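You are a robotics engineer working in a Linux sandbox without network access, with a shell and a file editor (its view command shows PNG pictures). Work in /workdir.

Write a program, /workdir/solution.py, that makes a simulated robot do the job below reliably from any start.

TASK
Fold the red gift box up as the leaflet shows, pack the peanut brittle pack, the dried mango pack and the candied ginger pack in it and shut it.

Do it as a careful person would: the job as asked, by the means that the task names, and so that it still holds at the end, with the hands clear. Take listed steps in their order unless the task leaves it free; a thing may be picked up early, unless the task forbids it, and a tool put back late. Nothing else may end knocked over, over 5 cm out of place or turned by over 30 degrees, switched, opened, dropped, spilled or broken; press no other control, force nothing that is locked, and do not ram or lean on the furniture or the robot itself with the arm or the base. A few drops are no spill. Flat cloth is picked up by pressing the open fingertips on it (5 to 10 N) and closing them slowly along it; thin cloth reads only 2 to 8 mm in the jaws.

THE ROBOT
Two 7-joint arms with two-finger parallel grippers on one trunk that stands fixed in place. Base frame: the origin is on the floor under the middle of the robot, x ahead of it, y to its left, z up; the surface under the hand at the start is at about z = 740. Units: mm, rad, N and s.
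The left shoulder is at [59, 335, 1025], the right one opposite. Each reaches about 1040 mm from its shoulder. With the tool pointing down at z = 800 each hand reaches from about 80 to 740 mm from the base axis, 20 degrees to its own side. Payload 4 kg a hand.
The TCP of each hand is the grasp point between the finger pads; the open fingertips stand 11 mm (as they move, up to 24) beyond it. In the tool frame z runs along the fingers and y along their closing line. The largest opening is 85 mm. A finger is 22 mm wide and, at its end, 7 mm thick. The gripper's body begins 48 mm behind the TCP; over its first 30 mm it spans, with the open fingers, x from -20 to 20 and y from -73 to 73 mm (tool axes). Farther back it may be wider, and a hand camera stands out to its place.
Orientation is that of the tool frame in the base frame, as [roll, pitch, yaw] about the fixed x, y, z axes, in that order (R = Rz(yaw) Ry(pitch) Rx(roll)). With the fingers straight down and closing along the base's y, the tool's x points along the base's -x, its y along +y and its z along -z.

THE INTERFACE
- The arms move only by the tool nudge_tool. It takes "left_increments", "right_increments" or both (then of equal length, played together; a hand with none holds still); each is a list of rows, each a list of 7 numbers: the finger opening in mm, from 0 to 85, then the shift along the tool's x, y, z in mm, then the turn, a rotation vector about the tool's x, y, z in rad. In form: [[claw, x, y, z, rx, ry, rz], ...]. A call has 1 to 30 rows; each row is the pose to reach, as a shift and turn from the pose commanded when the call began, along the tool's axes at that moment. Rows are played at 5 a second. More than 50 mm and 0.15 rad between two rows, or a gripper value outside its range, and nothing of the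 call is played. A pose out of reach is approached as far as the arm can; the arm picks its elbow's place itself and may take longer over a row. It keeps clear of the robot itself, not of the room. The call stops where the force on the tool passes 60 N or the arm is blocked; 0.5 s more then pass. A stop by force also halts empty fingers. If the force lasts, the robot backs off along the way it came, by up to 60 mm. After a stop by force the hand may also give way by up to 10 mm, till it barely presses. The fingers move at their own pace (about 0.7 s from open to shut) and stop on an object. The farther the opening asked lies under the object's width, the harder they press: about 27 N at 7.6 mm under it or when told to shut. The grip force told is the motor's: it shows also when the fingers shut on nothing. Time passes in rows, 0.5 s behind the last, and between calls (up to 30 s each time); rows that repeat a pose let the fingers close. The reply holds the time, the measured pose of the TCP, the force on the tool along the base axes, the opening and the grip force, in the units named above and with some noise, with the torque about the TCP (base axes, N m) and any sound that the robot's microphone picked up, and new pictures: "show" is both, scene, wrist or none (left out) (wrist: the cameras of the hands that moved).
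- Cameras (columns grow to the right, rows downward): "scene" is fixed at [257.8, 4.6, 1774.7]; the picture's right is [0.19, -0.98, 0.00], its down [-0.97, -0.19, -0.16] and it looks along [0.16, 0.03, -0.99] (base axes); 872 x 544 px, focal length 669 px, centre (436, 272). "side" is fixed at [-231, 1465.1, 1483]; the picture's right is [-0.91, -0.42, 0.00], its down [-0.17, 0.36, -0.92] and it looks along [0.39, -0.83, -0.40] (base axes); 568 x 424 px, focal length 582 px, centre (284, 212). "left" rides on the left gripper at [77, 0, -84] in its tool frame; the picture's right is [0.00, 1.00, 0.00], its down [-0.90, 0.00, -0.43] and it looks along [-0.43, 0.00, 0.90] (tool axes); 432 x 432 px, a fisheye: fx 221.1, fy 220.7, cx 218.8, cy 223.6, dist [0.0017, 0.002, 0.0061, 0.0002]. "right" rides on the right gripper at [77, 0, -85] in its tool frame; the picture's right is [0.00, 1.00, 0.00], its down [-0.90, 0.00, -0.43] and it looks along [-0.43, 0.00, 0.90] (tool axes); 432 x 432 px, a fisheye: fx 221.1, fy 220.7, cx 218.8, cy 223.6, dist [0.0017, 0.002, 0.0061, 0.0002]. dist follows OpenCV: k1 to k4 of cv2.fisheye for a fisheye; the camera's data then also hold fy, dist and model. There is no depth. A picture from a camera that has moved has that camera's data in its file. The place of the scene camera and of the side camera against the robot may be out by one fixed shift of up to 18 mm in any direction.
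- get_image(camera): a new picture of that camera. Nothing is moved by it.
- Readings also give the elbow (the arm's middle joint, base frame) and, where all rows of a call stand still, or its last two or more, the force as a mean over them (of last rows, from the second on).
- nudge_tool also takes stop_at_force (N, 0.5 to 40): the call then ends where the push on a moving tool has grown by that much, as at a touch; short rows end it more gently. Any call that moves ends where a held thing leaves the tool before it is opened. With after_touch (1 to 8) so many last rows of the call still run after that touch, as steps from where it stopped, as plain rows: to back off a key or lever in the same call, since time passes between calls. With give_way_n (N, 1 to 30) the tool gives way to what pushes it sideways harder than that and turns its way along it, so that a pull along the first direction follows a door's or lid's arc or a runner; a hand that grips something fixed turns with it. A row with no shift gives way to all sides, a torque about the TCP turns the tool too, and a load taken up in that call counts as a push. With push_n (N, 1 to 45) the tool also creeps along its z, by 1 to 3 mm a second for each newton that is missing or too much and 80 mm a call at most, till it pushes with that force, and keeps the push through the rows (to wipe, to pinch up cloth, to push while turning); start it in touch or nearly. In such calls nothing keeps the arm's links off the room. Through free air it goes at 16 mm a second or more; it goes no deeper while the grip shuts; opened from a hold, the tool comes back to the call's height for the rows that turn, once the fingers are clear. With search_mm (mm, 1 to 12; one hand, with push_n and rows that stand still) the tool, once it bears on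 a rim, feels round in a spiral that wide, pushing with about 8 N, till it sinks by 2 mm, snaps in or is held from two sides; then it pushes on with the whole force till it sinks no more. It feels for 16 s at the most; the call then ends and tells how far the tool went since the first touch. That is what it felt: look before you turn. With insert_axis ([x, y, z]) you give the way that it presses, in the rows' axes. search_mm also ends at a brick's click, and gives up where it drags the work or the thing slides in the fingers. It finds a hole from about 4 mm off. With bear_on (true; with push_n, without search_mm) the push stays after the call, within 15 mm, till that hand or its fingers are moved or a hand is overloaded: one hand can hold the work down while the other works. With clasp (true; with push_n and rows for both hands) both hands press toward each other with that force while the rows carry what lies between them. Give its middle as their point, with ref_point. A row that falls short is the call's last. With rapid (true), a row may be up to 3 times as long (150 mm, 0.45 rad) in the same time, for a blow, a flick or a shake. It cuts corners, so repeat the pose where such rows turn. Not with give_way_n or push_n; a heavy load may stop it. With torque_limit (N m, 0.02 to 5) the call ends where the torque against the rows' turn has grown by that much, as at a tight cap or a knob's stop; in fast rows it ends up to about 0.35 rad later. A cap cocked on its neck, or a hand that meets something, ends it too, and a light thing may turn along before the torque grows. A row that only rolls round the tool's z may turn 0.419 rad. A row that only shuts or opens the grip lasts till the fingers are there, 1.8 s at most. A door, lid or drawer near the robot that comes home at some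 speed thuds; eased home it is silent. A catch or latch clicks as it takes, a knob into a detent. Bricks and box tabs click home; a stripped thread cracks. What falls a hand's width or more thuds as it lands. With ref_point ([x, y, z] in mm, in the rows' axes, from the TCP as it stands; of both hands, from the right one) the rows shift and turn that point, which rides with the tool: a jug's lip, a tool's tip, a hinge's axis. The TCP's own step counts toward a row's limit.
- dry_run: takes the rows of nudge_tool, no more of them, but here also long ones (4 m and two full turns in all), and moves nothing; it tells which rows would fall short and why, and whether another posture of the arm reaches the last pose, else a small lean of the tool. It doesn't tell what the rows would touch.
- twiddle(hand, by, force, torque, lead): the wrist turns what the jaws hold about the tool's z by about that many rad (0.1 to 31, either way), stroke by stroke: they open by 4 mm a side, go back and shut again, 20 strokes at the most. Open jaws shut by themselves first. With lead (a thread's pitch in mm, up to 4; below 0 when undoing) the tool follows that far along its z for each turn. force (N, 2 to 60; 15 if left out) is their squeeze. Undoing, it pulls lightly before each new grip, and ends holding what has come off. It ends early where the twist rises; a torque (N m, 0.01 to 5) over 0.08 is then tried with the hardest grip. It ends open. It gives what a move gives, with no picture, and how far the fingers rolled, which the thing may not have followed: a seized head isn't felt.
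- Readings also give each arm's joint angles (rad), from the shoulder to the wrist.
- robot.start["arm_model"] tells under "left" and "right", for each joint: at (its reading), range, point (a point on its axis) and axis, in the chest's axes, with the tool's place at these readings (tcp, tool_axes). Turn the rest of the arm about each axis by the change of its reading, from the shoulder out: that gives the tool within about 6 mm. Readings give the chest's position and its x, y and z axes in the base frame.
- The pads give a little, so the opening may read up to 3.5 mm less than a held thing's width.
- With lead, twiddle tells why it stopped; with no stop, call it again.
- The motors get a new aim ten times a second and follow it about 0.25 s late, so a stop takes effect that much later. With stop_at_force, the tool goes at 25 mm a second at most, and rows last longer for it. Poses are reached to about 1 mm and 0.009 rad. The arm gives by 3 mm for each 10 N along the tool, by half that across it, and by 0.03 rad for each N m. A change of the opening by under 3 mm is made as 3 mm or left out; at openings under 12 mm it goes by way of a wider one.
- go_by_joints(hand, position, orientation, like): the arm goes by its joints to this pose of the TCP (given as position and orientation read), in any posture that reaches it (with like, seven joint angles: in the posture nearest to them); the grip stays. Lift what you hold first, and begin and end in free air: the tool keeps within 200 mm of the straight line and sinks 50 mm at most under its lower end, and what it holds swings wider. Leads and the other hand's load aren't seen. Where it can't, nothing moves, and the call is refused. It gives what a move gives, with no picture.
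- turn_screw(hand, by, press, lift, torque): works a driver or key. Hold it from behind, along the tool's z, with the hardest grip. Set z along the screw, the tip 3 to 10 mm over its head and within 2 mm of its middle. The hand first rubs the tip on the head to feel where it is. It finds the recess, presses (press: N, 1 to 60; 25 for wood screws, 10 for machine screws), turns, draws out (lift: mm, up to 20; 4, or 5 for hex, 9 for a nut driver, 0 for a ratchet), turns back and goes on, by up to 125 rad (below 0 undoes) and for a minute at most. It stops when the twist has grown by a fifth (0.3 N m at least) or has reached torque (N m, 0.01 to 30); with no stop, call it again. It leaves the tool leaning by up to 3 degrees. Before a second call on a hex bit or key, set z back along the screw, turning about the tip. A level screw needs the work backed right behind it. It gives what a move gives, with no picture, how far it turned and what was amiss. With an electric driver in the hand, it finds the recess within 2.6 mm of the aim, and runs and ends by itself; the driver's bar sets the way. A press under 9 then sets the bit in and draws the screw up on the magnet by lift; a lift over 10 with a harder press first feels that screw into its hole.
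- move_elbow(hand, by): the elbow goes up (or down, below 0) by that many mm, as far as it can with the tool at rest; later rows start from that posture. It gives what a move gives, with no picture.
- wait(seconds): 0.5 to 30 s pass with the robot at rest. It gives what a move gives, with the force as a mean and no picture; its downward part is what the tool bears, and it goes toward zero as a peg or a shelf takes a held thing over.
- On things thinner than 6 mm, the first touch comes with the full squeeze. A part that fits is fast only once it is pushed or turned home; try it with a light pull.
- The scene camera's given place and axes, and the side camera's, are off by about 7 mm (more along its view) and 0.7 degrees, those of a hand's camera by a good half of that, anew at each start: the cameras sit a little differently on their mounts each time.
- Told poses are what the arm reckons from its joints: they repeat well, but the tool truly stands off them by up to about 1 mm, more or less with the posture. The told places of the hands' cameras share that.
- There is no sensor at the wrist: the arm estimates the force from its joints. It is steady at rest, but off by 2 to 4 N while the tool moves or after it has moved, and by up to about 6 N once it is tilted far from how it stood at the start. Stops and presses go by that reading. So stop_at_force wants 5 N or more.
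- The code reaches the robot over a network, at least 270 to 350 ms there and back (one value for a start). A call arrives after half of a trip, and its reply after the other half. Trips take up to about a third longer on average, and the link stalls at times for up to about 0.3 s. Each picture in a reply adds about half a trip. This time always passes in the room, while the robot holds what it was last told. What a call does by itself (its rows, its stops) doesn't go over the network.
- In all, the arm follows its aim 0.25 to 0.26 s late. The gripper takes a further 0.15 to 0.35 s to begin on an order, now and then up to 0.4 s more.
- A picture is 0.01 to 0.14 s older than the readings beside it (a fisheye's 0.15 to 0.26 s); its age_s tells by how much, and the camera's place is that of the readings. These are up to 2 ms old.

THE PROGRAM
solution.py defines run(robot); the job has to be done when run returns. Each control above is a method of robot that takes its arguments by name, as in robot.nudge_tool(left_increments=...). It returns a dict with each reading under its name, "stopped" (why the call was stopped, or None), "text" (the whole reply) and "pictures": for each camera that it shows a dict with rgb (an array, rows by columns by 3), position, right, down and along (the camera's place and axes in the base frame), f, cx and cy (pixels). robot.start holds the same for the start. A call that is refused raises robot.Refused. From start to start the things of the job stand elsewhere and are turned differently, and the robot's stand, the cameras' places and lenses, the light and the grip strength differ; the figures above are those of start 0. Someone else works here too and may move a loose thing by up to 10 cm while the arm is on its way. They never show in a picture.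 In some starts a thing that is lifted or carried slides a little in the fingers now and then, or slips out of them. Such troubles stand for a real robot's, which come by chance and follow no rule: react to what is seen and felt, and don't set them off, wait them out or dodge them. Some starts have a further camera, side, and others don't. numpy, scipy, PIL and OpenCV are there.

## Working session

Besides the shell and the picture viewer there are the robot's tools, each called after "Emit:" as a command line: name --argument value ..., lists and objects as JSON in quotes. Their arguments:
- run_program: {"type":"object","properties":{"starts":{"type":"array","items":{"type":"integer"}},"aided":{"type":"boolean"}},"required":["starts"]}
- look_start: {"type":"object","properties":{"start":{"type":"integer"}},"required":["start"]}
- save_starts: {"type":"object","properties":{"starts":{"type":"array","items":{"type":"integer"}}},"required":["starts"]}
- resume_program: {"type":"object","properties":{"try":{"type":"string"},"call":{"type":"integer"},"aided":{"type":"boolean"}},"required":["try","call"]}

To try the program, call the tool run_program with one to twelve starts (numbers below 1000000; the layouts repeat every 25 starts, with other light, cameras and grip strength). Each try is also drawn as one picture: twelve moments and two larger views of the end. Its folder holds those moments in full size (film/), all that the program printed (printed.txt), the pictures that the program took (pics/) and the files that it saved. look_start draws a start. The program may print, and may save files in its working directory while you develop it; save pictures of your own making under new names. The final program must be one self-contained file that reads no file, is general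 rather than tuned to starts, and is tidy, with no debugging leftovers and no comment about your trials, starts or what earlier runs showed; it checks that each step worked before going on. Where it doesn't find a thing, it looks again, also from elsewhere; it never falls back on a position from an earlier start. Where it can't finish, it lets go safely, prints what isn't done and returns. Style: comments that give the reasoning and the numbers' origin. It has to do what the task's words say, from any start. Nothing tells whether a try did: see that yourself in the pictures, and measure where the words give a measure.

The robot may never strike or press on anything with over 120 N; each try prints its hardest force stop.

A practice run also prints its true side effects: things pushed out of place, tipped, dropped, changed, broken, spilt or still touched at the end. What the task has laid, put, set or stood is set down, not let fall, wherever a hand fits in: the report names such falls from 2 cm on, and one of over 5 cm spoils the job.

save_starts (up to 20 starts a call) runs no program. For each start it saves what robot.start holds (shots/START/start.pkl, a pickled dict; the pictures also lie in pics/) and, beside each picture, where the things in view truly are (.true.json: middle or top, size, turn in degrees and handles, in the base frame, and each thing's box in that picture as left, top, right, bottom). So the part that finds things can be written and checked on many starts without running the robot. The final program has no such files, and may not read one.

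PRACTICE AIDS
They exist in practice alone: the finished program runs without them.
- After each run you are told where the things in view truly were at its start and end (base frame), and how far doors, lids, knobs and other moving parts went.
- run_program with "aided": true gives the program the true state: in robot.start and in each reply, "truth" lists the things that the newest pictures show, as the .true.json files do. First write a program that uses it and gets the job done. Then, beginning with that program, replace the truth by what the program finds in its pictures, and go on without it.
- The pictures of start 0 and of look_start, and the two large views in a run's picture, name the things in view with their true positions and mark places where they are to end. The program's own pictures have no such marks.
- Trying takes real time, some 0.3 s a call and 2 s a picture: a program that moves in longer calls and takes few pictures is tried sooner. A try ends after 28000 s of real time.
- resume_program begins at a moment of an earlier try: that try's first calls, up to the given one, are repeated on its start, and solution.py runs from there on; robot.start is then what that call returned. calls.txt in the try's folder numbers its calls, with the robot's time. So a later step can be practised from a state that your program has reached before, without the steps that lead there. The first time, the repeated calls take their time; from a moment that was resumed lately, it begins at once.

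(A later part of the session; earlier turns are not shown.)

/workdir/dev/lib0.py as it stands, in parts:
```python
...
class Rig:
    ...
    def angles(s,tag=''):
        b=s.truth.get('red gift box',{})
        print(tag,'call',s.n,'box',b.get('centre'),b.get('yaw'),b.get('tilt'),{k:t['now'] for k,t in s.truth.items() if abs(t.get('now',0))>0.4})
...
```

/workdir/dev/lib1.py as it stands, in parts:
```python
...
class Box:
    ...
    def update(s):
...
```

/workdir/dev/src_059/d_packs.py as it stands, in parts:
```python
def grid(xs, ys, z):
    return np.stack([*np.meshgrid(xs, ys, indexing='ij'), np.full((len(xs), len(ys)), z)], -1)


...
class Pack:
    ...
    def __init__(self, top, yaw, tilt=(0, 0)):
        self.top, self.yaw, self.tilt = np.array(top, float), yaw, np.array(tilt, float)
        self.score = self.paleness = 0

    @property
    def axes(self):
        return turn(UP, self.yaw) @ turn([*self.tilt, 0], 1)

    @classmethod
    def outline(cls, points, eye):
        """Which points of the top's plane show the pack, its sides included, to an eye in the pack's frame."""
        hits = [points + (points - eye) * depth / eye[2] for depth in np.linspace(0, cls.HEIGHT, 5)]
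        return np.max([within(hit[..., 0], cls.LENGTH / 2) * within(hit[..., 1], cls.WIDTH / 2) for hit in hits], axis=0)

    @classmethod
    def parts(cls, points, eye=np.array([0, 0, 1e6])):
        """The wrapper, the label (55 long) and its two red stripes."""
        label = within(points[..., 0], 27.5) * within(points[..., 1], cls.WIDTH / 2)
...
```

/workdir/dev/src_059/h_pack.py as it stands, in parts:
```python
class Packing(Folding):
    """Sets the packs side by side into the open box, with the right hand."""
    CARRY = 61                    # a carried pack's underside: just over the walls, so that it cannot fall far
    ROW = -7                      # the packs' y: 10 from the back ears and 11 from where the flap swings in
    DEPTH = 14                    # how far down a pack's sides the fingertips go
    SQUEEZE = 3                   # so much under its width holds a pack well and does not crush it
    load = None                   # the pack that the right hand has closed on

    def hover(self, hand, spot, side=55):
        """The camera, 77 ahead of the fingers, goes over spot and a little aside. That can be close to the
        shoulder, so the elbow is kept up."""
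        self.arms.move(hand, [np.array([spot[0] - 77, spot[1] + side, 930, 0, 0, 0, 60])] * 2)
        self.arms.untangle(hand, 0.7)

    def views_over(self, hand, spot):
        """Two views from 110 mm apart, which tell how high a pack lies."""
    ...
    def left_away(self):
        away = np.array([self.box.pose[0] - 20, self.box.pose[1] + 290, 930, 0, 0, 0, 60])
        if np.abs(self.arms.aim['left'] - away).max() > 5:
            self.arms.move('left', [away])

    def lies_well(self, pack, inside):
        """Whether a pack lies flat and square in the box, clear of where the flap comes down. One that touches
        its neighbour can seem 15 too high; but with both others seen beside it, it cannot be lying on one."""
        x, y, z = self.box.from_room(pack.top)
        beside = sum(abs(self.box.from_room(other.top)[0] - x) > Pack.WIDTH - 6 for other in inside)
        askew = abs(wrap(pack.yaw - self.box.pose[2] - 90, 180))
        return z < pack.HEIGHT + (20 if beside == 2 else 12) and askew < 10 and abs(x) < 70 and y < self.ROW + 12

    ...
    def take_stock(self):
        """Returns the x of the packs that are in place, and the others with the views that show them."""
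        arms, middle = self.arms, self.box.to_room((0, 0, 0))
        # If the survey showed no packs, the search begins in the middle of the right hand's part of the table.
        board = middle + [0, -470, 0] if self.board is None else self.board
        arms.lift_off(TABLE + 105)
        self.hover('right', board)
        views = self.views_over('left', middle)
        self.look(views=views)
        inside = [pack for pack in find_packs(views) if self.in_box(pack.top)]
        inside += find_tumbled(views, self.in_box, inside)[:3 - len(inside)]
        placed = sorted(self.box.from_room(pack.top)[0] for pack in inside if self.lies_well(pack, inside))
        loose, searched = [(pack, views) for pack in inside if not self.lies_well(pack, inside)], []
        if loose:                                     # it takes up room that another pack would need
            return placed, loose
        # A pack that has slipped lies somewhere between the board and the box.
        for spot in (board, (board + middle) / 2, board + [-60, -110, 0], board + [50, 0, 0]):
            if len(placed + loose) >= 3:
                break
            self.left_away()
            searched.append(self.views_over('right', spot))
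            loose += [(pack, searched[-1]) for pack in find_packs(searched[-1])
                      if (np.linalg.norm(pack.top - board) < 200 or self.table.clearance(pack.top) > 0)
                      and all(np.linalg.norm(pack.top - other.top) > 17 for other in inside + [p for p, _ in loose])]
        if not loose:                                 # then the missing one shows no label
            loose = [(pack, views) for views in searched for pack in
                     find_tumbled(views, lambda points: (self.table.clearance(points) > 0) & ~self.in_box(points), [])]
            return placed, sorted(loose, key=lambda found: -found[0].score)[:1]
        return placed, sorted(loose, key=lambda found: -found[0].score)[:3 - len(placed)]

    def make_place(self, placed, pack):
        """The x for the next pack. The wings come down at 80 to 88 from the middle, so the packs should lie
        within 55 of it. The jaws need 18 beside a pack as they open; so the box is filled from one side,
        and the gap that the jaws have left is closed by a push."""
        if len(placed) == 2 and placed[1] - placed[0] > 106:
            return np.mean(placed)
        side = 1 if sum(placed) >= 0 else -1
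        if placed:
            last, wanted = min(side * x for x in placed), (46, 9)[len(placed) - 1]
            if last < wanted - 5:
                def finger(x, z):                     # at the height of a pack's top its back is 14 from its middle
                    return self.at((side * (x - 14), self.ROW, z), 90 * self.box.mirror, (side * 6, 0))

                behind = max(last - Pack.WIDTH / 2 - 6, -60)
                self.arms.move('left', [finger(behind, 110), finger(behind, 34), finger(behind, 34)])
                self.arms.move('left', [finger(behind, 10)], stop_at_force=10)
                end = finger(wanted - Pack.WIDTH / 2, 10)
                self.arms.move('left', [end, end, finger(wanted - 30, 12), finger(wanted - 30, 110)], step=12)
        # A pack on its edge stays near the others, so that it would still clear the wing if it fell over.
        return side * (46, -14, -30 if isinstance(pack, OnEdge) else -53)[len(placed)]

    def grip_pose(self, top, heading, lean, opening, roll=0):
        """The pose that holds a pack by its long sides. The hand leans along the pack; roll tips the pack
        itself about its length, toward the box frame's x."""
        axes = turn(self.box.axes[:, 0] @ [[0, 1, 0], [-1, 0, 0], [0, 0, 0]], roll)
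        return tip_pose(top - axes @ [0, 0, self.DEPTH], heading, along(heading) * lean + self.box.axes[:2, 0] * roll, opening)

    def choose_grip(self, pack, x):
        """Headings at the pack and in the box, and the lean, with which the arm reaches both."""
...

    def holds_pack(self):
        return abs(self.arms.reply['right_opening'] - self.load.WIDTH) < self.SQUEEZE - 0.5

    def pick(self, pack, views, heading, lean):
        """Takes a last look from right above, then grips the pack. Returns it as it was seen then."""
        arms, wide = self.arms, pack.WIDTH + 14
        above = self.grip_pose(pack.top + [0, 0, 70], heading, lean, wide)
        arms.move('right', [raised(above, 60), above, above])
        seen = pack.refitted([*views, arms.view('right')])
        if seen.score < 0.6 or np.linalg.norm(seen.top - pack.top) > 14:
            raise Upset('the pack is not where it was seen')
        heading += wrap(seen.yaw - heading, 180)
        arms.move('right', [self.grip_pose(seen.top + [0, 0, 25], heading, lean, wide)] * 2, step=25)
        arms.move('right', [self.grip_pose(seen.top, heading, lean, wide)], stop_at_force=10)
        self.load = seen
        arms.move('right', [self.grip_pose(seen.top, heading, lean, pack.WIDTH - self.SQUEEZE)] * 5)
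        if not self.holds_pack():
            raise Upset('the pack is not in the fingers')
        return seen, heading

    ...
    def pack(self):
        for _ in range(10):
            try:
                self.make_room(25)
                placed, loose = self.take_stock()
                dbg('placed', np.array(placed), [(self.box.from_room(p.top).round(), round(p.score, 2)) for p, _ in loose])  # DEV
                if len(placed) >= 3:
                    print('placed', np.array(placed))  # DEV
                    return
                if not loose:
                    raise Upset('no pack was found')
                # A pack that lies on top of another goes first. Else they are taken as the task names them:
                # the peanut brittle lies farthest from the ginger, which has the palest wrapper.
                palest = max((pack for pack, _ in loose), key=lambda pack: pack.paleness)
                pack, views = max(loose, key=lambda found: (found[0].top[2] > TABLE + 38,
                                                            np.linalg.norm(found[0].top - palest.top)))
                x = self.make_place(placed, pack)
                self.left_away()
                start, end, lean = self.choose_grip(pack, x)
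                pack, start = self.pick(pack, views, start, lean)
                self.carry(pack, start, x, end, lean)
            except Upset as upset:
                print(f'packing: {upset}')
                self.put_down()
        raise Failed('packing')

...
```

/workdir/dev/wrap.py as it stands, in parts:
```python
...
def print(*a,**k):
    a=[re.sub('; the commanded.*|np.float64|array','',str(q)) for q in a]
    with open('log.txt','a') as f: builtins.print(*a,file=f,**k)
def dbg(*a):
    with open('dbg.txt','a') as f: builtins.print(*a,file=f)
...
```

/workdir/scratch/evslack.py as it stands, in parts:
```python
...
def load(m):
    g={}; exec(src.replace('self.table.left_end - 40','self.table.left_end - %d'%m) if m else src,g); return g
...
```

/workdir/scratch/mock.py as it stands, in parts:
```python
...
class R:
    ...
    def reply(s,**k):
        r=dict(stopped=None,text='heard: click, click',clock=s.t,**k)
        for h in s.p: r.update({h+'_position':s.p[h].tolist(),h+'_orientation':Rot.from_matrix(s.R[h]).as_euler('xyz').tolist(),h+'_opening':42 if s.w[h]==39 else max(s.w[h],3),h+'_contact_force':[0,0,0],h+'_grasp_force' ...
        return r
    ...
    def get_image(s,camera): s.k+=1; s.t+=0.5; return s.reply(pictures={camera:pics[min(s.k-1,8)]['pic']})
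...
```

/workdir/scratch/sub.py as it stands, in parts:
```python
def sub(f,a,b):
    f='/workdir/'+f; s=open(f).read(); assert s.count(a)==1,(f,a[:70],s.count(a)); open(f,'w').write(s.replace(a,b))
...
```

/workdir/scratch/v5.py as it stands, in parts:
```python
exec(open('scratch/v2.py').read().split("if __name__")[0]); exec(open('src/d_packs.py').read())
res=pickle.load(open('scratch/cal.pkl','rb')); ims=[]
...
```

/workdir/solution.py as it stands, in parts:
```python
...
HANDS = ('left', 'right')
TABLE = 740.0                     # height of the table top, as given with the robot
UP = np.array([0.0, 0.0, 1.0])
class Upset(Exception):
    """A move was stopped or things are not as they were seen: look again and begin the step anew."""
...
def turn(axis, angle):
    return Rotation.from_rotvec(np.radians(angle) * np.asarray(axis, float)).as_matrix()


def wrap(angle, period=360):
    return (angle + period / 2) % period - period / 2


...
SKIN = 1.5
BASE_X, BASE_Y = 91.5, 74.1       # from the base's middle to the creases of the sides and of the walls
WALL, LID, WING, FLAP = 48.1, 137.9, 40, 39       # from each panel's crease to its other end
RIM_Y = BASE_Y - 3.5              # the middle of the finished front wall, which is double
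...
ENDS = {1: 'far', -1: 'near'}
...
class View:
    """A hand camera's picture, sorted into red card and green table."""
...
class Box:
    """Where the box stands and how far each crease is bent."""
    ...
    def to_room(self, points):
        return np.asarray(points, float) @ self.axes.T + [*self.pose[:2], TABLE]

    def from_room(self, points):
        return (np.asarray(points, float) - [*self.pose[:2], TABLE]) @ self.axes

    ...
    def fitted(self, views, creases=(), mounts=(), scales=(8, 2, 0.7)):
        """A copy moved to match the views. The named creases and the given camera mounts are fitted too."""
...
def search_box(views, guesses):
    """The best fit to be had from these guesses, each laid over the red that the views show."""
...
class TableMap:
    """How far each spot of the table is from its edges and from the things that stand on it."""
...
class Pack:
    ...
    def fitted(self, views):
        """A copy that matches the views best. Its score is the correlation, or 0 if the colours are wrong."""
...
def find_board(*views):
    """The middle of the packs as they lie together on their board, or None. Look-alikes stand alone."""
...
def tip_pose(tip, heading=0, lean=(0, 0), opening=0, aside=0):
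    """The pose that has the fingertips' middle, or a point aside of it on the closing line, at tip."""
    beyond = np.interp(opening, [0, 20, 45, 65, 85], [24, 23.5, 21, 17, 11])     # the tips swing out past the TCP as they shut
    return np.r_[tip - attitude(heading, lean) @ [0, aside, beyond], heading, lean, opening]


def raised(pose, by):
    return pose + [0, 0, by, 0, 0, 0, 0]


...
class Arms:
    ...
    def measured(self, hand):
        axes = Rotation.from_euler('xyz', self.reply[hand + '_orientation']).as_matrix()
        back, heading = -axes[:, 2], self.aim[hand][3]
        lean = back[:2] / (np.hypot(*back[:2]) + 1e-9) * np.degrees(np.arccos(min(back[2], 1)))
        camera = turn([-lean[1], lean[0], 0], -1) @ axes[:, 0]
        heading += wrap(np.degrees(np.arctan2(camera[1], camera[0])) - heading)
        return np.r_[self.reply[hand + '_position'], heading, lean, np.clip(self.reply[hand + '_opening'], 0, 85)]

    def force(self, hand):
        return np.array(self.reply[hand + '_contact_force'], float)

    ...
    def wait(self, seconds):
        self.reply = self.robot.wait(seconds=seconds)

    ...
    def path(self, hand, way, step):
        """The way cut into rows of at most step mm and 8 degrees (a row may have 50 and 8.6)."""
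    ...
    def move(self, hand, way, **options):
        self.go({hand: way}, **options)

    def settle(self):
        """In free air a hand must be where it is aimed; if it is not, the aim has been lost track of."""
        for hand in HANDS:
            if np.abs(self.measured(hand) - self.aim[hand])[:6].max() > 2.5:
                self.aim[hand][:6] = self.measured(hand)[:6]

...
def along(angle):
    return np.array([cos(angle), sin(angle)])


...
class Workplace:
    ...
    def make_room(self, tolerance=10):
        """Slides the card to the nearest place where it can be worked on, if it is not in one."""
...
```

```bash
cd /workdir; sed -n 176,206p runs/059_start215/calls.txt | tr '\n' ';'; cat dev/e8.py | head -40
```

```text
176 349.9 s nudge_tool;177 350.2 s get_image;178 352.1 s nudge_tool;179 352.4 s get_image;180 358.7 s nudge_tool;181 359.0 s get_image;182 361.2 s nudge_tool;183 363.0 s nudge_tool;184 364.8 s nudge_tool;185 366.4 s nudge_tool;186 368.4 s nudge_tool;187 370.4 s nudge_tool;188 371.9 s nudge_tool;189 374.3 s nudge_tool;190 377.3 s nudge_tool;191 377.6 s get_image;192 379.4 s nudge_tool;193 379.7 s get_image;194 385.2 s nudge_tool;195 386.4 s nudge_tool;196 386.8 s get_image;197 388.7 s nudge_tool;198 389.1 s get_image;199 396.9 s nudge_tool;200 397.3 s get_image;201 399.8 s nudge_tool;202 401.7 s nudge_tool;203 403.4 s nudge_tool;204 405.4 s nudge_tool;205 407.8 s nudge_tool;206 408.1 s get_image;def run(robot):
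    g=Rig(robot); B=Box(g); data=[]
    def snap(tag,cams):
        for c in cams:
            p=g.pic(c); data.append(dict(tag=tag,cam=c,pic=p,truth=list(g.fresh.values())))
    g.home('left',np.array([440,300,1060,0,0,0,85.])); g.home('right',np.array([440,-180,1060,0,0,0,85.]))
    snap('home',['left','right','scene']); B.update()
    m=1 if abs(B.yaw)<90 else -1
    c=B.o+B.R@[0,-60,0]
    P=lambda dy,z,hd:np.array([c[0]-20,c[1]+dy,z,hd,0,0,85.])
    for z,hd in ((930,90),(860,0),(900,-90)):
        g.go(left=[P(190,z,hd)],right=[P(-190,z,hd)],spin=8); snap('cal',HANDS)
    g.move('left',[np.array([440,380,1000,0,0,0,85.])])
    bd=g.truth['sweets board']; hd=(bd['yaw']+90)%180-90
    g.move('right',[np.array([*bd['centre'][:2],950,0,0,0,85.])]); snap('board',['right'])
    for n in ('peanut brittle pack','dried mango pack','candied ginger pack'):
        for k in range(3):
            t=g.truth[n]; hd=(t['yaw']+90)%180-90; c0=np.array(t['centre'])
            Q=lambda z,w,d=(0,0):np.array([c0[0]+d[0],c0[1]+d[1],z+21,hd,0,0,w])
            g.move('right',[Q(830,58)]); snap(n,['right']); t=g.truth[n]; print(n,t['centre'],t['yaw'],t['tilt'])
            if np.hypot(*(np.array(t['centre'])-c0)[:2])<3: break
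        g.move('right',[Q(775,58),Q(755,58),Q(755,58)],step=25); F0=g.force('right')
        g.move('right',[Q(755,39)]*5); print(' grip',g.r['right_opening'],g.r['right_grasp_force'])
        g.move('right',[Q(790,39)]*4,step=20); print(' up',g.r['right_opening'],g.r['right_grasp_force'],g.force('right')-F0); snap('held',['right'])
        g.move('right',[Q(800,39),Q(800,39,(0,330)),Q(800,39)],step=40); snap('held',['right']); t=g.truth[n]; print(' back',g.r['right_opening'],g.r['right_grasp_force'],t['centre'],t['yaw'],t['tilt'])
        g.move('right',[Q(755,39)]*2+[Q(755,58)]*3+[Q(830,58)],step=20); snap('put',['right']); t=g.truth[n]; print(' put',t['centre'],t['yaw'],t['tilt'])
    pickle.dump(data,open('data.pkl','wb'))
```

```bash
cd /workdir; cat > dev/from_run.py <<'E'
import glob, json
def from_unaided(job,run,upto):
    """the job's state at packing time, rebuilt from the pictures of an unaided run"""
    no=re.search(r'start(\d+)',os.getcwd()).group(1); d='/workdir/runs/%s_start%s/pics/'%(run,no)
    N=sorted([os.path.basename(p)[:-5] for p in glob.glob(d+'*.json') if p.endswith(('left.json','right.json')) and not os.path.basename(p).startswith('000')],key=lambda n:int(n.split('_')[0]))
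    def view(n):
        p={k:np.array(v) if isinstance(v,list) else v for k,v in json.load(open(d+n+'.json')).items()}; p['rgb']=cv2.imread(d+n+'.png')[...,::-1]
        return View(p,job.arms.mounts[n.split('_')[1]])
    V=[view(n) for n in N[:8]]
    box=search_box(V[:2],[Box(0,0,y,m) for m in (1,-1) for y in (-60,-20,20,60)]).fitted(V,mounts=list(job.arms.mounts.values()))
    box.pose[2]=wrap(box.pose[2])
    if abs(box.pose[2])>90: box=Box(*box.pose[:2],wrap(box.pose[2],180),-box.mirror)
    job.box,job.table=box,TableMap(V,box); job.front,job.back=HANDS[::box.mirror]; job.board=find_board(V[3],V[1])
    box.angles.update({'front wall':90,'wall top':83,'inner wall':97,**{f'{e} {p}':90 for e in ENDS.values() for p in ('side','front ear')},**{f'{e} back ear':82 for e in ENDS.values()}})
    job.box=search_box([view(n) for n in N if int(n.split('_')[0]) in upto],[box])
    for h in HANDS: job.arms.aim[h][6]=round(job.arms.aim[h][6])
def packs_true(job,hands=('right',)):
    spy=job.arms.robot; spy.fresh={}
    for h in hands: spy.get_image(camera=h)
    return {k.split()[0]:t for k,t in spy.fresh.items() if k.endswith('pack') or 'board' in k}
def say(job,tag):
    print(tag,' | '.join('%s %s %.0f t%.0f'%(k,np.array(t['centre']).round(),t['yaw'],t.get('tilt',0)) for k,t in packs_true(job).items()))
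E
cat > dev/exp4.py <<'E'
def experiment(job):
    from_unaided(job,'059',(202,203)); arms=job.arms; say(job,'start')
    def drag(name,d,force,turn_by=0):
        t=packs_true(job)[name]; top=np.array(t['centre'])+[0,0,10]; hd=wrap(t['yaw'],180)
        P=lambda z,s=0:tip_pose(top+[*(np.array(d)*s),z],hd+turn_by*s,(0,0),0)
        arms.move('right',[P(80),P(8),P(8)]); free=arms.force('right')
        try: arms.move('right',[P(-10)],stop_at_force=force)
        except Upset: pass
        arms.wait(0.5); z=arms.aim['right'][2]-P(0)[2]; print(' depth %.1f'%z,arms.force('right')-free)
        arms.move('right',[P(z,1)]*2,step=6); print('  F',arms.force('right')-free)
        arms.move('right',[P(z+10,1),P(90,1),P(90,1)],step=25); say(job,'drag %s %s %s'%(name,np.round(d),force))
    across=along(-41-90)
    drag('peanut',across*25,6); drag('peanut',-across*15,10); drag('peanut',along(-41)*25,6); drag('peanut',across*90,8); drag('peanut',across*30,6); drag('peanut',across*0,8,30)
    return 'close_box'
E
{ cat src/*.py; echo "UNTIL='close_box'; RESUME=None"; cat dev/wrap.py dev/from_run.py dev/exp4.py; } > solution.py
```

```text
(no output)
```

Emit:
resume_program --try "059_start215" --call 198 --aided true

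```text
start 215: the program ran to its end; ended at 454 s after 43 calls; force stops 0; side effects: none; picture: runs/060_start215/film.png
truly, at the start (base frame, mm): red gift box middle [481.0, 146.0, 741.0], turned -168.0 degrees; peanut brittle pack middle [420.0, -390.0, 758.0], turned -39.0 degrees; red gift box inside top [482.0, 144.0, 743.0], turned -168.0 degrees; dried mango pack middle [469.0, -330.0, 758.0], turned -39.0 degrees; candied ginger pack middle [518.0, -269.0, 758.0], turned -39.0 degrees; sweets board middle [469.0, -330.0, 744.0], turned -39.0 degrees; red gift box right side middle [368.0, 123.0, 741.0], turned to 0.0 degrees (shut 90.0, open 0.0); yellow t-shirt middle [741.0, -417.0, 772.0], its own corners (two of the hem, then the upper outer ends) [[639.0, -444.0, 742.0], [728.0, -458.0, 741.0], [814.0, -489.0, 743.0], [703.0, -323.0, 741.0]], the middle of its top edge [837.0, -383.0, 749.0], 23% lying open; red gift box back wall middle [501.0, 50.0, 741.0], turned to -0.0 degrees (shut 90.0, open 0.0); red gift box right back ear middle [388.0, 27.0, 741.0], turned to 0.0 degrees (shut 90.0, open 0.0); red gift box front wall middle [462.0, 242.0, 741.0], turned to -0.0 degrees (shut 90.0, open 0.0); red gift box lid flap middle [537.0, -128.0, 741.0], turned to 0.0 degrees (shut 90.0, open 0.0); red gift box right front ear middle [348.0, 221.0, 741.0], turned to -0.0 degrees (shut 90.0, open 0.0); red gift box wall top middle [456.0, 269.0, 741.0], turned to -0.0 degrees (shut 90.0, open 0.0); red gift box left side middle [595.0, 169.0, 741.0], turned to 0.0 degrees (shut 90.0, open 0.0); red gift box inner wall middle [451.0, 295.0, 741.0], turned to 0.0 degrees (shut 90.0, open 0.0)
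truly, at the end (base frame, mm): red gift box middle [465.0, 127.0, 742.0], turned -169.0 degrees; peanut brittle pack middle [408.0, -358.0, 758.0], turned -35.0 degrees; red gift box inside top [465.0, 125.0, 743.0], turned -169.0 degrees; dried mango pack middle [469.0, -329.0, 758.0], turned -39.0 degrees; candied ginger pack middle [518.0, -269.0, 758.0], turned -39.0 degrees; sweets board middle [469.0, -330.0, 744.0], turned -39.0 degrees; red gift box wall top middle [452.0, 197.0, 790.0], turned to 88.6 degrees (shut 90.0, open 0.0); red gift box front wall middle [451.0, 200.0, 766.0], turned to 89.4 degrees (shut 90.0, open 0.0); red gift box left front ear middle [513.0, 208.0, 766.0], turned to 89.6 degrees (shut 90.0, open 0.0); red gift box lid flap middle [516.0, -148.0, 742.0], turned to 0.0 degrees (shut 90.0, open 0.0); red gift box inner wall middle [453.0, 193.0, 766.0], turned to 90.5 degrees (shut 90.0, open 0.0); red gift box right front ear middle [390.0, 185.0, 766.0], turned to 89.6 degrees (shut 90.0, open 0.0); red gift box right lid wing middle [397.0, -84.0, 742.0], turned to 0.0 degrees (shut 90.0, open 0.0); red gift box left side middle [555.0, 144.0, 766.0], turned to 89.3 degrees (shut 90.0, open 0.0); red gift box lid middle [500.0, -61.0, 741.0], turned to 0.1 degrees (shut 90.0, open 0.0); pink napkin middle [733.0, 498.0, 759.0], its own corners [[714.0, 443.0, 741.0], [626.0, 474.0, 757.0], [683.0, 543.0, 741.0], [859.0, 449.0, 746.0]], 26% lying open
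truly, parts that move: red gift box right side turns from 90 (shut) to 0 (open) degrees: 0 at the start, 0 to 160.1 on the way, 89.3 at the end; red gift box back wall turns from 90 (shut) to 0 (open) degrees: -0 at the start, -0.9 to 1.4 on the way, -0.1 at the end; red gift box right back ear turns from 90 (shut) to 0 (open) degrees: 0 at the start, -76.3 to 146.5 on the way, 81.3 at the end; red gift box front wall turns from 90 (shut) to 0 (open) degrees: -0 at the start, -0.1 to 90.6 on the way, 89.4 at the end; red gift box lid flap turns from 90 (shut) to 0 (open) degrees: 0 at the start, 0 to 0 on the way, 0 at the end; red gift box right front ear turns from 90 (shut) to 0 (open) degrees: -0 at the start, -76.3 to 146.7 on the way, 89.6 at the end; red gift box wall top turns from 90 (shut) to 0 (open) degrees: -0 at the start, -0.8 to 90.3 on the way, 88.6 at the end; red gift box left side turns from 90 (shut) to 0 (open) degrees: 0 at the start, 0 to 159.5 on the way, 89.3 at the end
```

```bash
cd /workdir; cat scratch/last.sh; cat $(ls -d runs/* | tail -1)/log.txt
```

```text
#!/bin/bash
n=$(ls /workdir/runs | tail -1 | cut -d_ -f1); for d in /workdir/runs/${n}_*; do echo "# $d"; grep -v -E "${2:-^$}" $d/log.txt | cut -c1-170 | awk '/out of reach/{if(++k>3)next}1' | head -${1:-40}; done
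start peanut [ 416. -351.  758.] -39 t0 | dried [ 469. -329.  758.] -39 t0 | candied [ 518. -269.  758.] -39 t0 | sweets [ 469. -330.  744.] -39 t0
  STOP c4 drag 1 (right hand): the force on the tool changed by as much as 
 depth -0.4 [-0.7 -0.4  0.5]
  F [ 1.3  0.3 -0.8]
drag peanut [-16. -19.] 6 peanut [ 415. -352.  758.] -39 t0 | dried [ 469. -329.  758.] -39 t0 | candied [ 518. -269.  758.] -39 t0 | sweets [ 469. -330.  744.] -39 t0
  STOP c11 drag 1 (right hand): the force on the tool changed by as much as 
 depth -0.1 [-0.2  0.2 -0.5]
  F [-0.9 -0.6 -1.1]
drag peanut [10. 11.] 10 peanut [ 415. -352.  758.] -39 t0 | dried [ 469. -329.  758.] -39 t0 | candied [ 518. -269.  758.] -39 t0 | sweets [ 469. -330.  744.] -39 t0
  STOP c18 drag 1 (right hand): the force on the tool changed by as much as 
 depth -0.4 [0.6 0.9 0.5]
  F [0.6 1.6 0. ]
drag peanut [ 19. -16.] 6 peanut [ 415. -352.  758.] -39 t0 | dried [ 469. -329.  758.] -39 t0 | candied [ 518. -269.  758.] -39 t0 | sweets [ 469. -330.  744.] -39 t0
  STOP c25 drag 1 (right hand): the force on the tool changed by as much as 
 depth -0.3 [-0.2 -1.1  1.3]
  F [ 1.4  2.2 -0.6]
drag peanut [-59. -68.] 8 peanut [ 414. -352.  758.] -39 t0 | dried [ 469. -329.  758.] -39 t0 | candied [ 518. -269.  758.] -39 t0 | sweets [ 469. -330.  744.] -39 t0
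  STOP c32 drag 1 (right hand): the force on the tool changed by as much as 
 depth -0.2 [-0.8 -0.8  0.1]
  F [-0.4 -0.3 -1.2]
drag peanut [-20. -23.] 6 peanut [ 408. -358.  758.] -35 t0 | dried [ 469. -329.  758.] -39 t0 | candied [ 518. -269.  758.] -39 t0 | sweets [ 469. -330.  744.] -39 t0
  STOP c39 drag 1 (right hand): the force on the tool changed by as much as 
 depth -0.2 [ 0.4 -0.5 -0.5]
  F [ 0.2 -0.8 -1.3]
drag peanut [-0. -0.] 8 peanut [ 408. -358.  758.] -35 t0 | dried [ 469. -329.  758.] -39 t0 | candied [ 518. -269.  758.] -39 t0 | sweets [ 469. -330.  744.] -39 t0
end c43 t453 elbow (320.1, 'wait') end 638.0
```

```bash
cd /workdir
cat > dev/exp4.py <<'E'
def experiment(job):
    from_unaided(job,'059',(202,203)); arms=job.arms; say(job,'start')
    def drag(name,d,deep,turn_by=0):
        t=packs_true(job)[name]; top=np.array(t['centre'])+[0,0,10]; hd=wrap(t['yaw'],180)
        P=lambda z,s=0:tip_pose(top+[*(np.array(d)*s),z],hd+turn_by*s,(0,0),0)
        arms.move('right',[P(80),P(8),P(8)]); free=arms.force('right')
        arms.move('right',[P(-deep)]*3,step=5); z=-deep; print(' depth %.1f'%z,arms.force('right')-free)
        arms.move('right',[P(z,1)]*2,step=6); print('  F',arms.force('right')-free)
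        arms.move('right',[P(z+10,1),P(90,1),P(90,1)],step=25); say(job,'drag %s %s %s'%(name,np.round(d),deep))
    across=along(-41-90)
    drag('peanut',across*25,2); drag('peanut',-across*15,4); drag('peanut',along(-41)*25,3); drag('peanut',across*90,3); drag('peanut',across*30,3); drag('peanut',across*0,3,30)
    return 'close_box'
E
{ cat src/*.py; echo "UNTIL='close_box'; RESUME=None"; cat dev/wrap.py dev/from_run.py dev/exp4.py; } > solution.py
```

```text
(no output)
```

Emit:
resume_program --try "059_start215" --call 198 --aided true

```text
start 215: the program ran to its end; ended at 448 s after 37 calls; force stops 0; side effects: none; picture: runs/061_start215/film.png
truly, at the start (base frame, mm): red gift box middle [481.0, 146.0, 741.0], turned -168.0 degrees; peanut brittle pack middle [420.0, -390.0, 758.0], turned -39.0 degrees; red gift box inside top [482.0, 144.0, 743.0], turned -168.0 degrees; dried mango pack middle [469.0, -330.0, 758.0], turned -39.0 degrees; candied ginger pack middle [518.0, -269.0, 758.0], turned -39.0 degrees; sweets board middle [469.0, -330.0, 744.0], turned -39.0 degrees; red gift box right side middle [368.0, 123.0, 741.0], turned to 0.0 degrees (shut 90.0, open 0.0); yellow t-shirt middle [741.0, -417.0, 772.0], its own corners (two of the hem, then the upper outer ends) [[639.0, -444.0, 742.0], [728.0, -458.0, 741.0], [814.0, -489.0, 743.0], [703.0, -323.0, 741.0]], the middle of its top edge [837.0, -383.0, 749.0], 23% lying open; red gift box back wall middle [501.0, 50.0, 741.0], turned to -0.0 degrees (shut 90.0, open 0.0); red gift box right back ear middle [388.0, 27.0, 741.0], turned to 0.0 degrees (shut 90.0, open 0.0); red gift box front wall middle [462.0, 242.0, 741.0], turned to -0.0 degrees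 (shut 90.0, open 0.0); red gift box lid flap middle [537.0, -128.0, 741.0], turned to 0.0 degrees (shut 90.0, open 0.0); red gift box right front ear middle [348.0, 221.0, 741.0], turned to -0.0 degrees (shut 90.0, open 0.0); red gift box wall top middle [456.0, 269.0, 741.0], turned to -0.0 degrees (shut 90.0, open 0.0); red gift box left side middle [595.0, 169.0, 741.0], turned to 0.0 degrees (shut 90.0, open 0.0); red gift box inner wall middle [451.0, 295.0, 741.0], turned to 0.0 degrees (shut 90.0, open 0.0)
truly, at the end (base frame, mm): red gift box middle [465.0, 127.0, 742.0], turned -169.0 degrees; peanut brittle pack middle [377.0, -434.0, 750.0], turned -39.0 degrees; red gift box inside top [465.0, 125.0, 743.0], turned -169.0 degrees; dried mango pack middle [469.0, -329.0, 758.0], turned -39.0 degrees; candied ginger pack middle [518.0, -269.0, 758.0], turned -39.0 degrees; sweets board middle [469.0, -330.0, 744.0], turned -39.0 degrees; red gift box wall top middle [452.0, 197.0, 790.0], turned to 88.6 degrees (shut 90.0, open 0.0); red gift box front wall middle [451.0, 200.0, 766.0], turned to 89.4 degrees (shut 90.0, open 0.0); red gift box inner wall middle [453.0, 193.0, 766.0], turned to 90.5 degrees (shut 90.0, open 0.0); red gift box left side middle [555.0, 144.0, 766.0], turned to 89.3 degrees (shut 90.0, open 0.0); red gift box lid flap middle [516.0, -148.0, 742.0], turned to 0.0 degrees (shut 90.0, open 0.0); pink napkin middle [733.0, 498.0, 759.0], its own corners [[714.0, 443.0, 741.0], [626.0, 474.0, 757.0], [683.0, 543.0, 741.0], [859.0, 449.0, 746.0]], 26% lying open; red gift box right side middle [375.0, 110.0, 766.0], turned to 89.3 degrees (shut 90.0, open 0.0); red gift box right lid wing middle [397.0, -84.0, 742.0], turned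 to 0.0 degrees (shut 90.0, open 0.0); yellow t-shirt middle [741.0, -417.0, 772.0], its own corners (two of the hem, then the upper outer ends) [[639.0, -444.0, 742.0], [728.0, -458.0, 741.0], [814.0, -489.0, 743.0], [703.0, -323.0, 741.0]], the middle of its top edge [837.0, -383.0, 749.0], 23% lying open; red gift box left back ear middle [542.0, 65.0, 766.0], turned to 82.0 degrees (shut 90.0, open 0.0)
truly, parts that move: red gift box right side turns from 90 (shut) to 0 (open) degrees: 0 at the start, 0 to 89.3 on the way, 89.3 at the end; red gift box back wall turns from 90 (shut) to 0 (open) degrees: -0 at the start, -0 to -0 on the way, -0 at the end; red gift box right back ear turns from 90 (shut) to 0 (open) degrees: 0 at the start, 0 to 0 on the way, 0 at the end; red gift box front wall turns from 90 (shut) to 0 (open) degrees: -0 at the start, -0 to 89.4 on the way, 89.4 at the end; red gift box lid flap turns from 90 (shut) to 0 (open) degrees: 0 at the start, 0 to 0 on the way, 0 at the end; red gift box right front ear turns from 90 (shut) to 0 (open) degrees: -0 at the start, -0 to 89.6 on the way, 89.6 at the end; red gift box wall top turns from 90 (shut) to 0 (open) degrees: -0 at the start, -0 to 88.6 on the way, 88.6 at the end; red gift box left side turns from 90 (shut) to 0 (open) degrees: 0 at the start, 0 to 89.3 on the way, 89.3 at the end
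```

```bash
cd /workdir; cat $(ls -d runs/* | tail -1)/log.txt
```

```text
start peanut [ 416. -351.  758.] -39 t0 | dried [ 469. -329.  758.] -39 t0 | candied [ 518. -269.  758.] -39 t0 | sweets [ 469. -330.  744.] -39 t0
 depth -2.0 [-1.  -0.8  5.6]
  F [ 0.5 -1.4  4.1]
drag peanut [-16. -19.] 2 peanut [ 400. -370.  758.] -39 t0 | dried [ 469. -329.  758.] -39 t0 | candied [ 518. -269.  758.] -39 t0 | sweets [ 469. -330.  744.] -39 t0
 depth -4.0 [-0.2  1.   9.3]
  F [-2.3 -2.2  9.4]
drag peanut [10. 11.] 4 peanut [ 410. -359.  758.] -39 t0 | dried [ 469. -329.  758.] -39 t0 | candied [ 518. -269.  758.] -39 t0 | sweets [ 469. -330.  744.] -39 t0
 depth -3.0 [-0.4 -0.3  8.5]
  F [-0.7  2.7  6.2]
drag peanut [ 19. -16.] 3 peanut [ 429. -375.  758.] -39 t0 | dried [ 469. -329.  758.] -39 t0 | candied [ 518. -269.  758.] -39 t0 | sweets [ 469. -330.  744.] -39 t0
 depth -3.0 [-0.7 -0.6  6.6]
  F [-0.2  1.4 -1.5]
drag peanut [-59. -68.] 3 peanut [ 382. -428.  754.] -39 t12 | dried [ 469. -329.  758.] -39 t0 | candied [ 518. -269.  758.] -39 t0 | sweets [ 469. -330.  744.] -39 t0
 depth -3.0 [-3.3 -0.2 11.6]
  F [ 0.5 -0.3 -1.2]
drag peanut [-20. -23.] 3 peanut [ 378. -434.  750.] -39 t0 | dried [ 469. -329.  758.] -39 t0 | candied [ 518. -269.  758.] -39 t0 | sweets [ 469. -330.  744.] -39 t0
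 depth -3.0 [-1.   0.5  8.3]
  F [-0.5  1.3  9.2]
drag peanut [-0. -0.] 3 peanut [ 377. -434.  750.] -39 t0 | dried [ 469. -329.  758.] -39 t0 | candied [ 518. -269.  758.] -39 t0 | sweets [ 469. -330.  744.] -39 t0
end c37 t447 elbow (320.0, 'drag') end 638.0
```

```bash
cd /workdir; PYTHONPATH=scratch python3 - <<'E'
from sub import *
sub('src/h_pack.py','''    load = None                   # the pack that the right hand has closed on
''','''    GAPE = 14                     # so much over its width the jaws open
    # The top edges of the open tray: its sides, its front wall and its back ears.
    RIMS = np.concatenate([grid(xs, ys, WALL + SKIN).reshape(-1, 3) for xs, ys in (
        ([-BASE_X, BASE_X], np.arange(-70, 71, 7)), (np.arange(-91, 92, 7), [RIM_Y - 3.5, RIM_Y + 3.5]),
        (np.r_[-91:-36:6, 37:92:6], [-71]))])
    load = None                   # the pack that the right hand has closed on
''')
sub('src/h_pack.py','''        arms, wide = self.arms, pack.WIDTH + 14
''','''        arms, wide = self.arms, pack.WIDTH + self.GAPE
''')
sub('src/h_pack.py','''    def holds_pack(self):''','''    def way_out(self, pack, others):
        """A pack that has slipped may lie too close to another, or to a wall, for a jaw to go down beside it.
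        Returns the shortest shift that gives the jaws room, or None if they have it or there is no such shift."""
        things = np.concatenate([self.box.to_room(self.RIMS)] + [other.top_face() for other in others])
        things = things[things[:, 2] > pack.top[2] - self.DEPTH - 2]
        shifts = np.array(sorted(grid(*[np.arange(-48, 49, 4)] * 2, 0).reshape(-1, 3), key=np.linalg.norm))
        x, y, _ = np.abs((things - pack.top - shifts[:, None]) @ turn(UP, pack.yaw)).transpose(2, 0, 1)
        # A finger is 22 x 7 at its tip, and grows by 1 for each 2 of height.
        flare = (things[:, 2] - pack.top[2] + self.DEPTH) / 2
        room = np.maximum(x - 11, y - (pack.WIDTH + self.GAPE) / 2 - 7) - flare
        if (room[0] > 0).all():
            return None
        free = ((room > 5) & ((x > pack.LENGTH / 2 - 3) | (y > pack.WIDTH / 2 - 3))).all(1)
        return shifts[free.argmax()] if free.any() else None

    def drag(self, pack, shift, heading, lean):
        """One finger on a pack's top takes it along with 5 N or more; the push follows it if it tips off something."""
        def finger(offset):
            return tip_pose(pack.top + offset, heading, along(heading) * lean)

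        arms = self.arms
        arms.move('right', [finger(130 * UP), finger(20 * UP), finger(20 * UP)])
        with suppress(Upset):                         # the touch ends the move
            arms.move('right', [finger(-15 * UP)], stop_at_force=8)
        touch = arms.aim['right']
        arms.move('right', [touch] * 4 + [touch + np.r_[shift, 0, 0, 0, 0]] * 2, step=4, push_n=8)
        dbg('dragged', arms.measured('right') - arms.aim['right'], arms.force('right'), arms.reply['text'][:300])  # DEV
        arms.move('right', [raised(arms.aim['right'], 70)] * 2, step=25)
        dbg('raised', arms.measured('right') - arms.aim['right'])  # DEV
        arms.settle()

    def holds_pack(self):''')
sub('src/h_pack.py','''        """Returns the x of the packs that are in place, and the others with the views that show them."""''',
'''        """Returns the packs that are in place, and the others with the views that show them."""''')
sub('src/h_pack.py','''        placed = sorted(self.box.from_room(pack.top)[0] for pack in inside if self.lies_well(pack, inside))
        loose, searched = [(pack, views) for pack in inside if not self.lies_well(pack, inside)], []
''','''        placed = [pack for pack in inside if self.lies_well(pack, inside)]
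        loose, searched = [(pack, views) for pack in inside if pack not in placed], []
''')
sub('src/h_pack.py','''        if len(placed) == 2 and placed[1] - placed[0] > 106:
''','''        placed = [self.box.from_room(other.top)[0] for other in placed]
        if len(placed) == 2 and np.ptp(placed) > 106:
''')
sub('src/h_pack.py',"""                dbg('placed', np.array(placed), [(""","""                dbg('placed', [self.box.from_room(p.top).round() for p in placed], [(""")
sub('src/h_pack.py',"""                    print('placed', np.array(placed))  # DEV""","""                    print('placed', [self.box.from_room(p.top).round() for p in placed])  # DEV""")
sub('src/h_pack.py','''                x = self.make_place(placed, pack)
                self.left_away()
                start, end, lean = self.choose_grip(pack, x)
''','''                shift = self.way_out(pack, placed + [other for other, _ in loose if other is not pack])
                if shift is not None:
                    print('drag', shift)  # DEV
                    self.left_away()
                    start, _, lean = self.choose_grip(pack, 0)
                    self.drag(pack, shift, start, lean)
                    continue
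                x = self.make_place(placed, pack)
                self.left_away()
                start, end, lean = self.choose_grip(pack, x)
''')
sub('src/h_pack.py','''        for _ in range(10):
            try:
                self.make_room(25)''','''        for _ in range(self.ROUNDS):
            try:
                self.make_room(25)''')
sub('src/h_pack.py','''    GAPE = 14 ''','''    ROUNDS = 16                   # three picks and a last look; the rest is for slips
    GAPE = 14 ''')
sub('src/d_packs.py','''    @classmethod
    def outline(cls, points, eye):''','''    def top_face(self):
        """Points all over its top, at most 7 apart."""
        points = grid(np.linspace(-0.5, 0.5, 16) * self.LENGTH, np.linspace(-0.5, 0.5, 7) * self.WIDTH, 0)
        return points.reshape(-1, 3) @ self.axes.T + self.top

    @classmethod
    def outline(cls, points, eye):''')
E
cat > dev/exp5.py <<'E'
# drop tests: the pack is let go on purpose near another pack (or the box) for the first DROPS carries
DROPS=6; SEED=1; NEAR='pack'
_carry=Packing.carry; _stock=Packing.take_stock; rng=np.random.default_rng(SEED); dropped=[]
def take_stock(s):
    placed,loose=_stock(s); T={k.split()[0]:t for k,t in s.arms.robot.fresh.items() if k.endswith('pack')}
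    print('c%d stock'%s.arms.robot.n,len(placed),[(type(p).__name__[0],p.top.round().astype(int).tolist(),round(p.yaw),p.tilt.round().astype(int).tolist(),round(p.score,2)) for p,_ in loose])
    print('    true',' | '.join('%s %s %.0f t%.0f'%(k[:3],np.array(t['centre']).round().astype(int).tolist(),t['yaw'],t.get('tilt',0)) for k,t in T.items()))
    s.seen=[p for p,_ in loose]; return placed,loose
def carry(s,pack,start,x,end,lean):
    if len(dropped)>=DROPS: return _carry(s,pack,start,x,end,lean)
    arms=s.arms; others=[p for p in s.seen if np.linalg.norm(p.top-pack.top)>15]; grip=pack.WIDTH-s.SQUEEZE; z=TABLE+s.CARRY+pack.HEIGHT
    if NEAR=='pack' and others:
        o=others[rng.integers(len(others))]; goal=o.top+o.axes@[rng.uniform(-35,35),rng.choice([-1,1])*rng.uniform(15,50),0]; hd=start+wrap(o.yaw-start,180)+rng.uniform(-15,15)
    else:
        a=rng.uniform(0,360); goal=s.box.to_room((*(np.clip(along(a)*200,-1,1)*0+along(a)/np.abs(along(a)).max()*[92,74]*rng.uniform(0.6,1.4)),0)); hd=end+rng.uniform(-25,25)
    goal=np.r_[goal[:2],z]; first=np.r_[pack.top[:2],max(z,pack.top[2]+25)]; dropped.append(goal)
    arms.move('right',[s.grip_pose(first,start,lean,grip)],step=15,carrying=True)
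    arms.move('right',[s.grip_pose(goal,hd,lean,grip)]*2,step=40,carrying=True)
    arms.move('right',[s.grip_pose(goal,hd,lean,grip+12)]*4); print('DROP at',goal[:2].round(),round(hd))
    raise Upset('dropped on purpose')
Packing.carry=carry; Packing.take_stock=take_stock; Packing.ROUNDS=24
def experiment(job):
    from_unaided(job,'059',(202,203))
    return 'pack'
E
{ cat src/*.py; echo "UNTIL='fold_back_wall'; RESUME=None"; cat dev/wrap.py dev/from_run.py dev/exp5.py; } > solution.py; python3 -c "import ast;ast.parse(open('solution.py').read())"
```

```text
(no output)
```

Emit:
resume_program --try "059_start215" --call 198 --aided true

```text
start 215: the program ran to its end; ended at 1402 s after 523 calls; force stops 0; side effects: gb board was pushed out of place; picture: runs/062_start215/film.png
truly, at the start (base frame, mm): red gift box middle [481.0, 146.0, 741.0], turned -168.0 degrees; peanut brittle pack middle [420.0, -390.0, 758.0], turned -39.0 degrees; red gift box inside top [482.0, 144.0, 743.0], turned -168.0 degrees; dried mango pack middle [469.0, -330.0, 758.0], turned -39.0 degrees; candied ginger pack middle [518.0, -269.0, 758.0], turned -39.0 degrees; sweets board middle [469.0, -330.0, 744.0], turned -39.0 degrees; red gift box right side middle [368.0, 123.0, 741.0], turned to 0.0 degrees (shut 90.0, open 0.0); yellow t-shirt middle [741.0, -417.0, 772.0], its own corners (two of the hem, then the upper outer ends) [[639.0, -444.0, 742.0], [728.0, -458.0, 741.0], [814.0, -489.0, 743.0], [703.0, -323.0, 741.0]], the middle of its top edge [837.0, -383.0, 749.0], 23% lying open; red gift box back wall middle [501.0, 50.0, 741.0], turned to -0.0 degrees (shut 90.0, open 0.0); red gift box right back ear middle [388.0, 27.0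, 741.0], turned to 0.0 degrees (shut 90.0, open 0.0); red gift box front wall middle [462.0, 242.0, 741.0], turned to -0.0 degrees (shut 90.0, open 0.0); red gift box lid flap middle [537.0, -128.0, 741.0], turned to 0.0 degrees (shut 90.0, open 0.0); red gift box right front ear middle [348.0, 221.0, 741.0], turned to -0.0 degrees (shut 90.0, open 0.0); red gift box wall top middle [456.0, 269.0, 741.0], turned to -0.0 degrees (shut 90.0, open 0.0); red gift box left side middle [595.0, 169.0, 741.0], turned to 0.0 degrees (shut 90.0, open 0.0); red gift box inner wall middle [451.0, 295.0, 741.0], turned to 0.0 degrees (shut 90.0, open 0.0)
truly, at the end (base frame, mm): red gift box middle [452.0, 128.0, 742.0], turned -167.0 degrees; peanut brittle pack middle [489.0, -367.0, 769.0], turned -62.0 degrees; red gift box inside top [453.0, 126.0, 743.0], turned -167.0 degrees; dried mango pack middle [502.0, 266.0, 761.0], turned -139.0 degrees; candied ginger pack middle [582.0, 216.0, 750.0], turned -88.0 degrees; sweets board middle [472.0, -395.0, 744.0], turned -54.0 degrees; red gift box wall top middle [436.0, 197.0, 790.0], turned to 88.2 degrees (shut 90.0, open 0.0); red gift box front wall middle [436.0, 200.0, 766.0], turned to 89.4 degrees (shut 90.0, open 0.0); red gift box inner wall middle [437.0, 193.0, 766.0], turned to 90.9 degrees (shut 90.0, open 0.0); red gift box right front ear middle [375.0, 183.0, 766.0], turned to 89.6 degrees (shut 90.0, open 0.0); red gift box lid flap middle [515.0, -145.0, 742.0], turned to 0.2 degrees (shut 90.0, open 0.0); red gift box left side middle [542.0, 148.0, 766.0], turned to 89.3 degrees (shut 90.0, open 0.0); yellow t-shirt middle [741.0, -417.0, 772.0], its own corners (two of the hem, then the upper outer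 ends) [[639.0, -444.0, 742.0], [728.0, -458.0, 741.0], [814.0, -489.0, 743.0], [703.0, -323.0, 741.0]], the middle of its top edge [837.0, -383.0, 749.0], 23% lying open; pink napkin middle [733.0, 498.0, 759.0], its own corners [[714.0, 443.0, 741.0], [626.0, 474.0, 757.0], [683.0, 543.0, 741.0], [859.0, 449.0, 746.0]], 26% lying open; red gift box right lid wing middle [393.0, -85.0, 742.0], turned to 0.1 degrees (shut 90.0, open 0.0); red gift box right side middle [363.0, 107.0, 766.0], turned to 89.3 degrees (shut 90.0, open 0.0)
truly, parts that move: red gift box right side turns from 90 (shut) to 0 (open) degrees: 0 at the start, 0 to 89.3 on the way, 89.3 at the end; red gift box back wall turns from 90 (shut) to 0 (open) degrees: -0 at the start, -3.3 to 0.1 on the way, -0 at the end; red gift box right back ear turns from 90 (shut) to 0 (open) degrees: 0 at the start, 0 to 81.3 on the way, 81.1 at the end; red gift box front wall turns from 90 (shut) to 0 (open) degrees: -0 at the start, -0 to 90.5 on the way, 89.4 at the end; red gift box lid flap turns from 90 (shut) to 0 (open) degrees: 0 at the start, -0.7 to 0.2 on the way, 0.2 at the end; red gift box right front ear turns from 90 (shut) to 0 (open) degrees: -0 at the start, -0 to 90 on the way, 89.6 at the end; red gift box wall top turns from 90 (shut) to 0 (open) degrees: -0 at the start, -0 to 88.6 on the way, 88.2 at the end; red gift box left side turns from 90 (shut) to 0 (open) degrees: 0 at the start, 0 to 89.3 on the way, 89.3 at the end
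```

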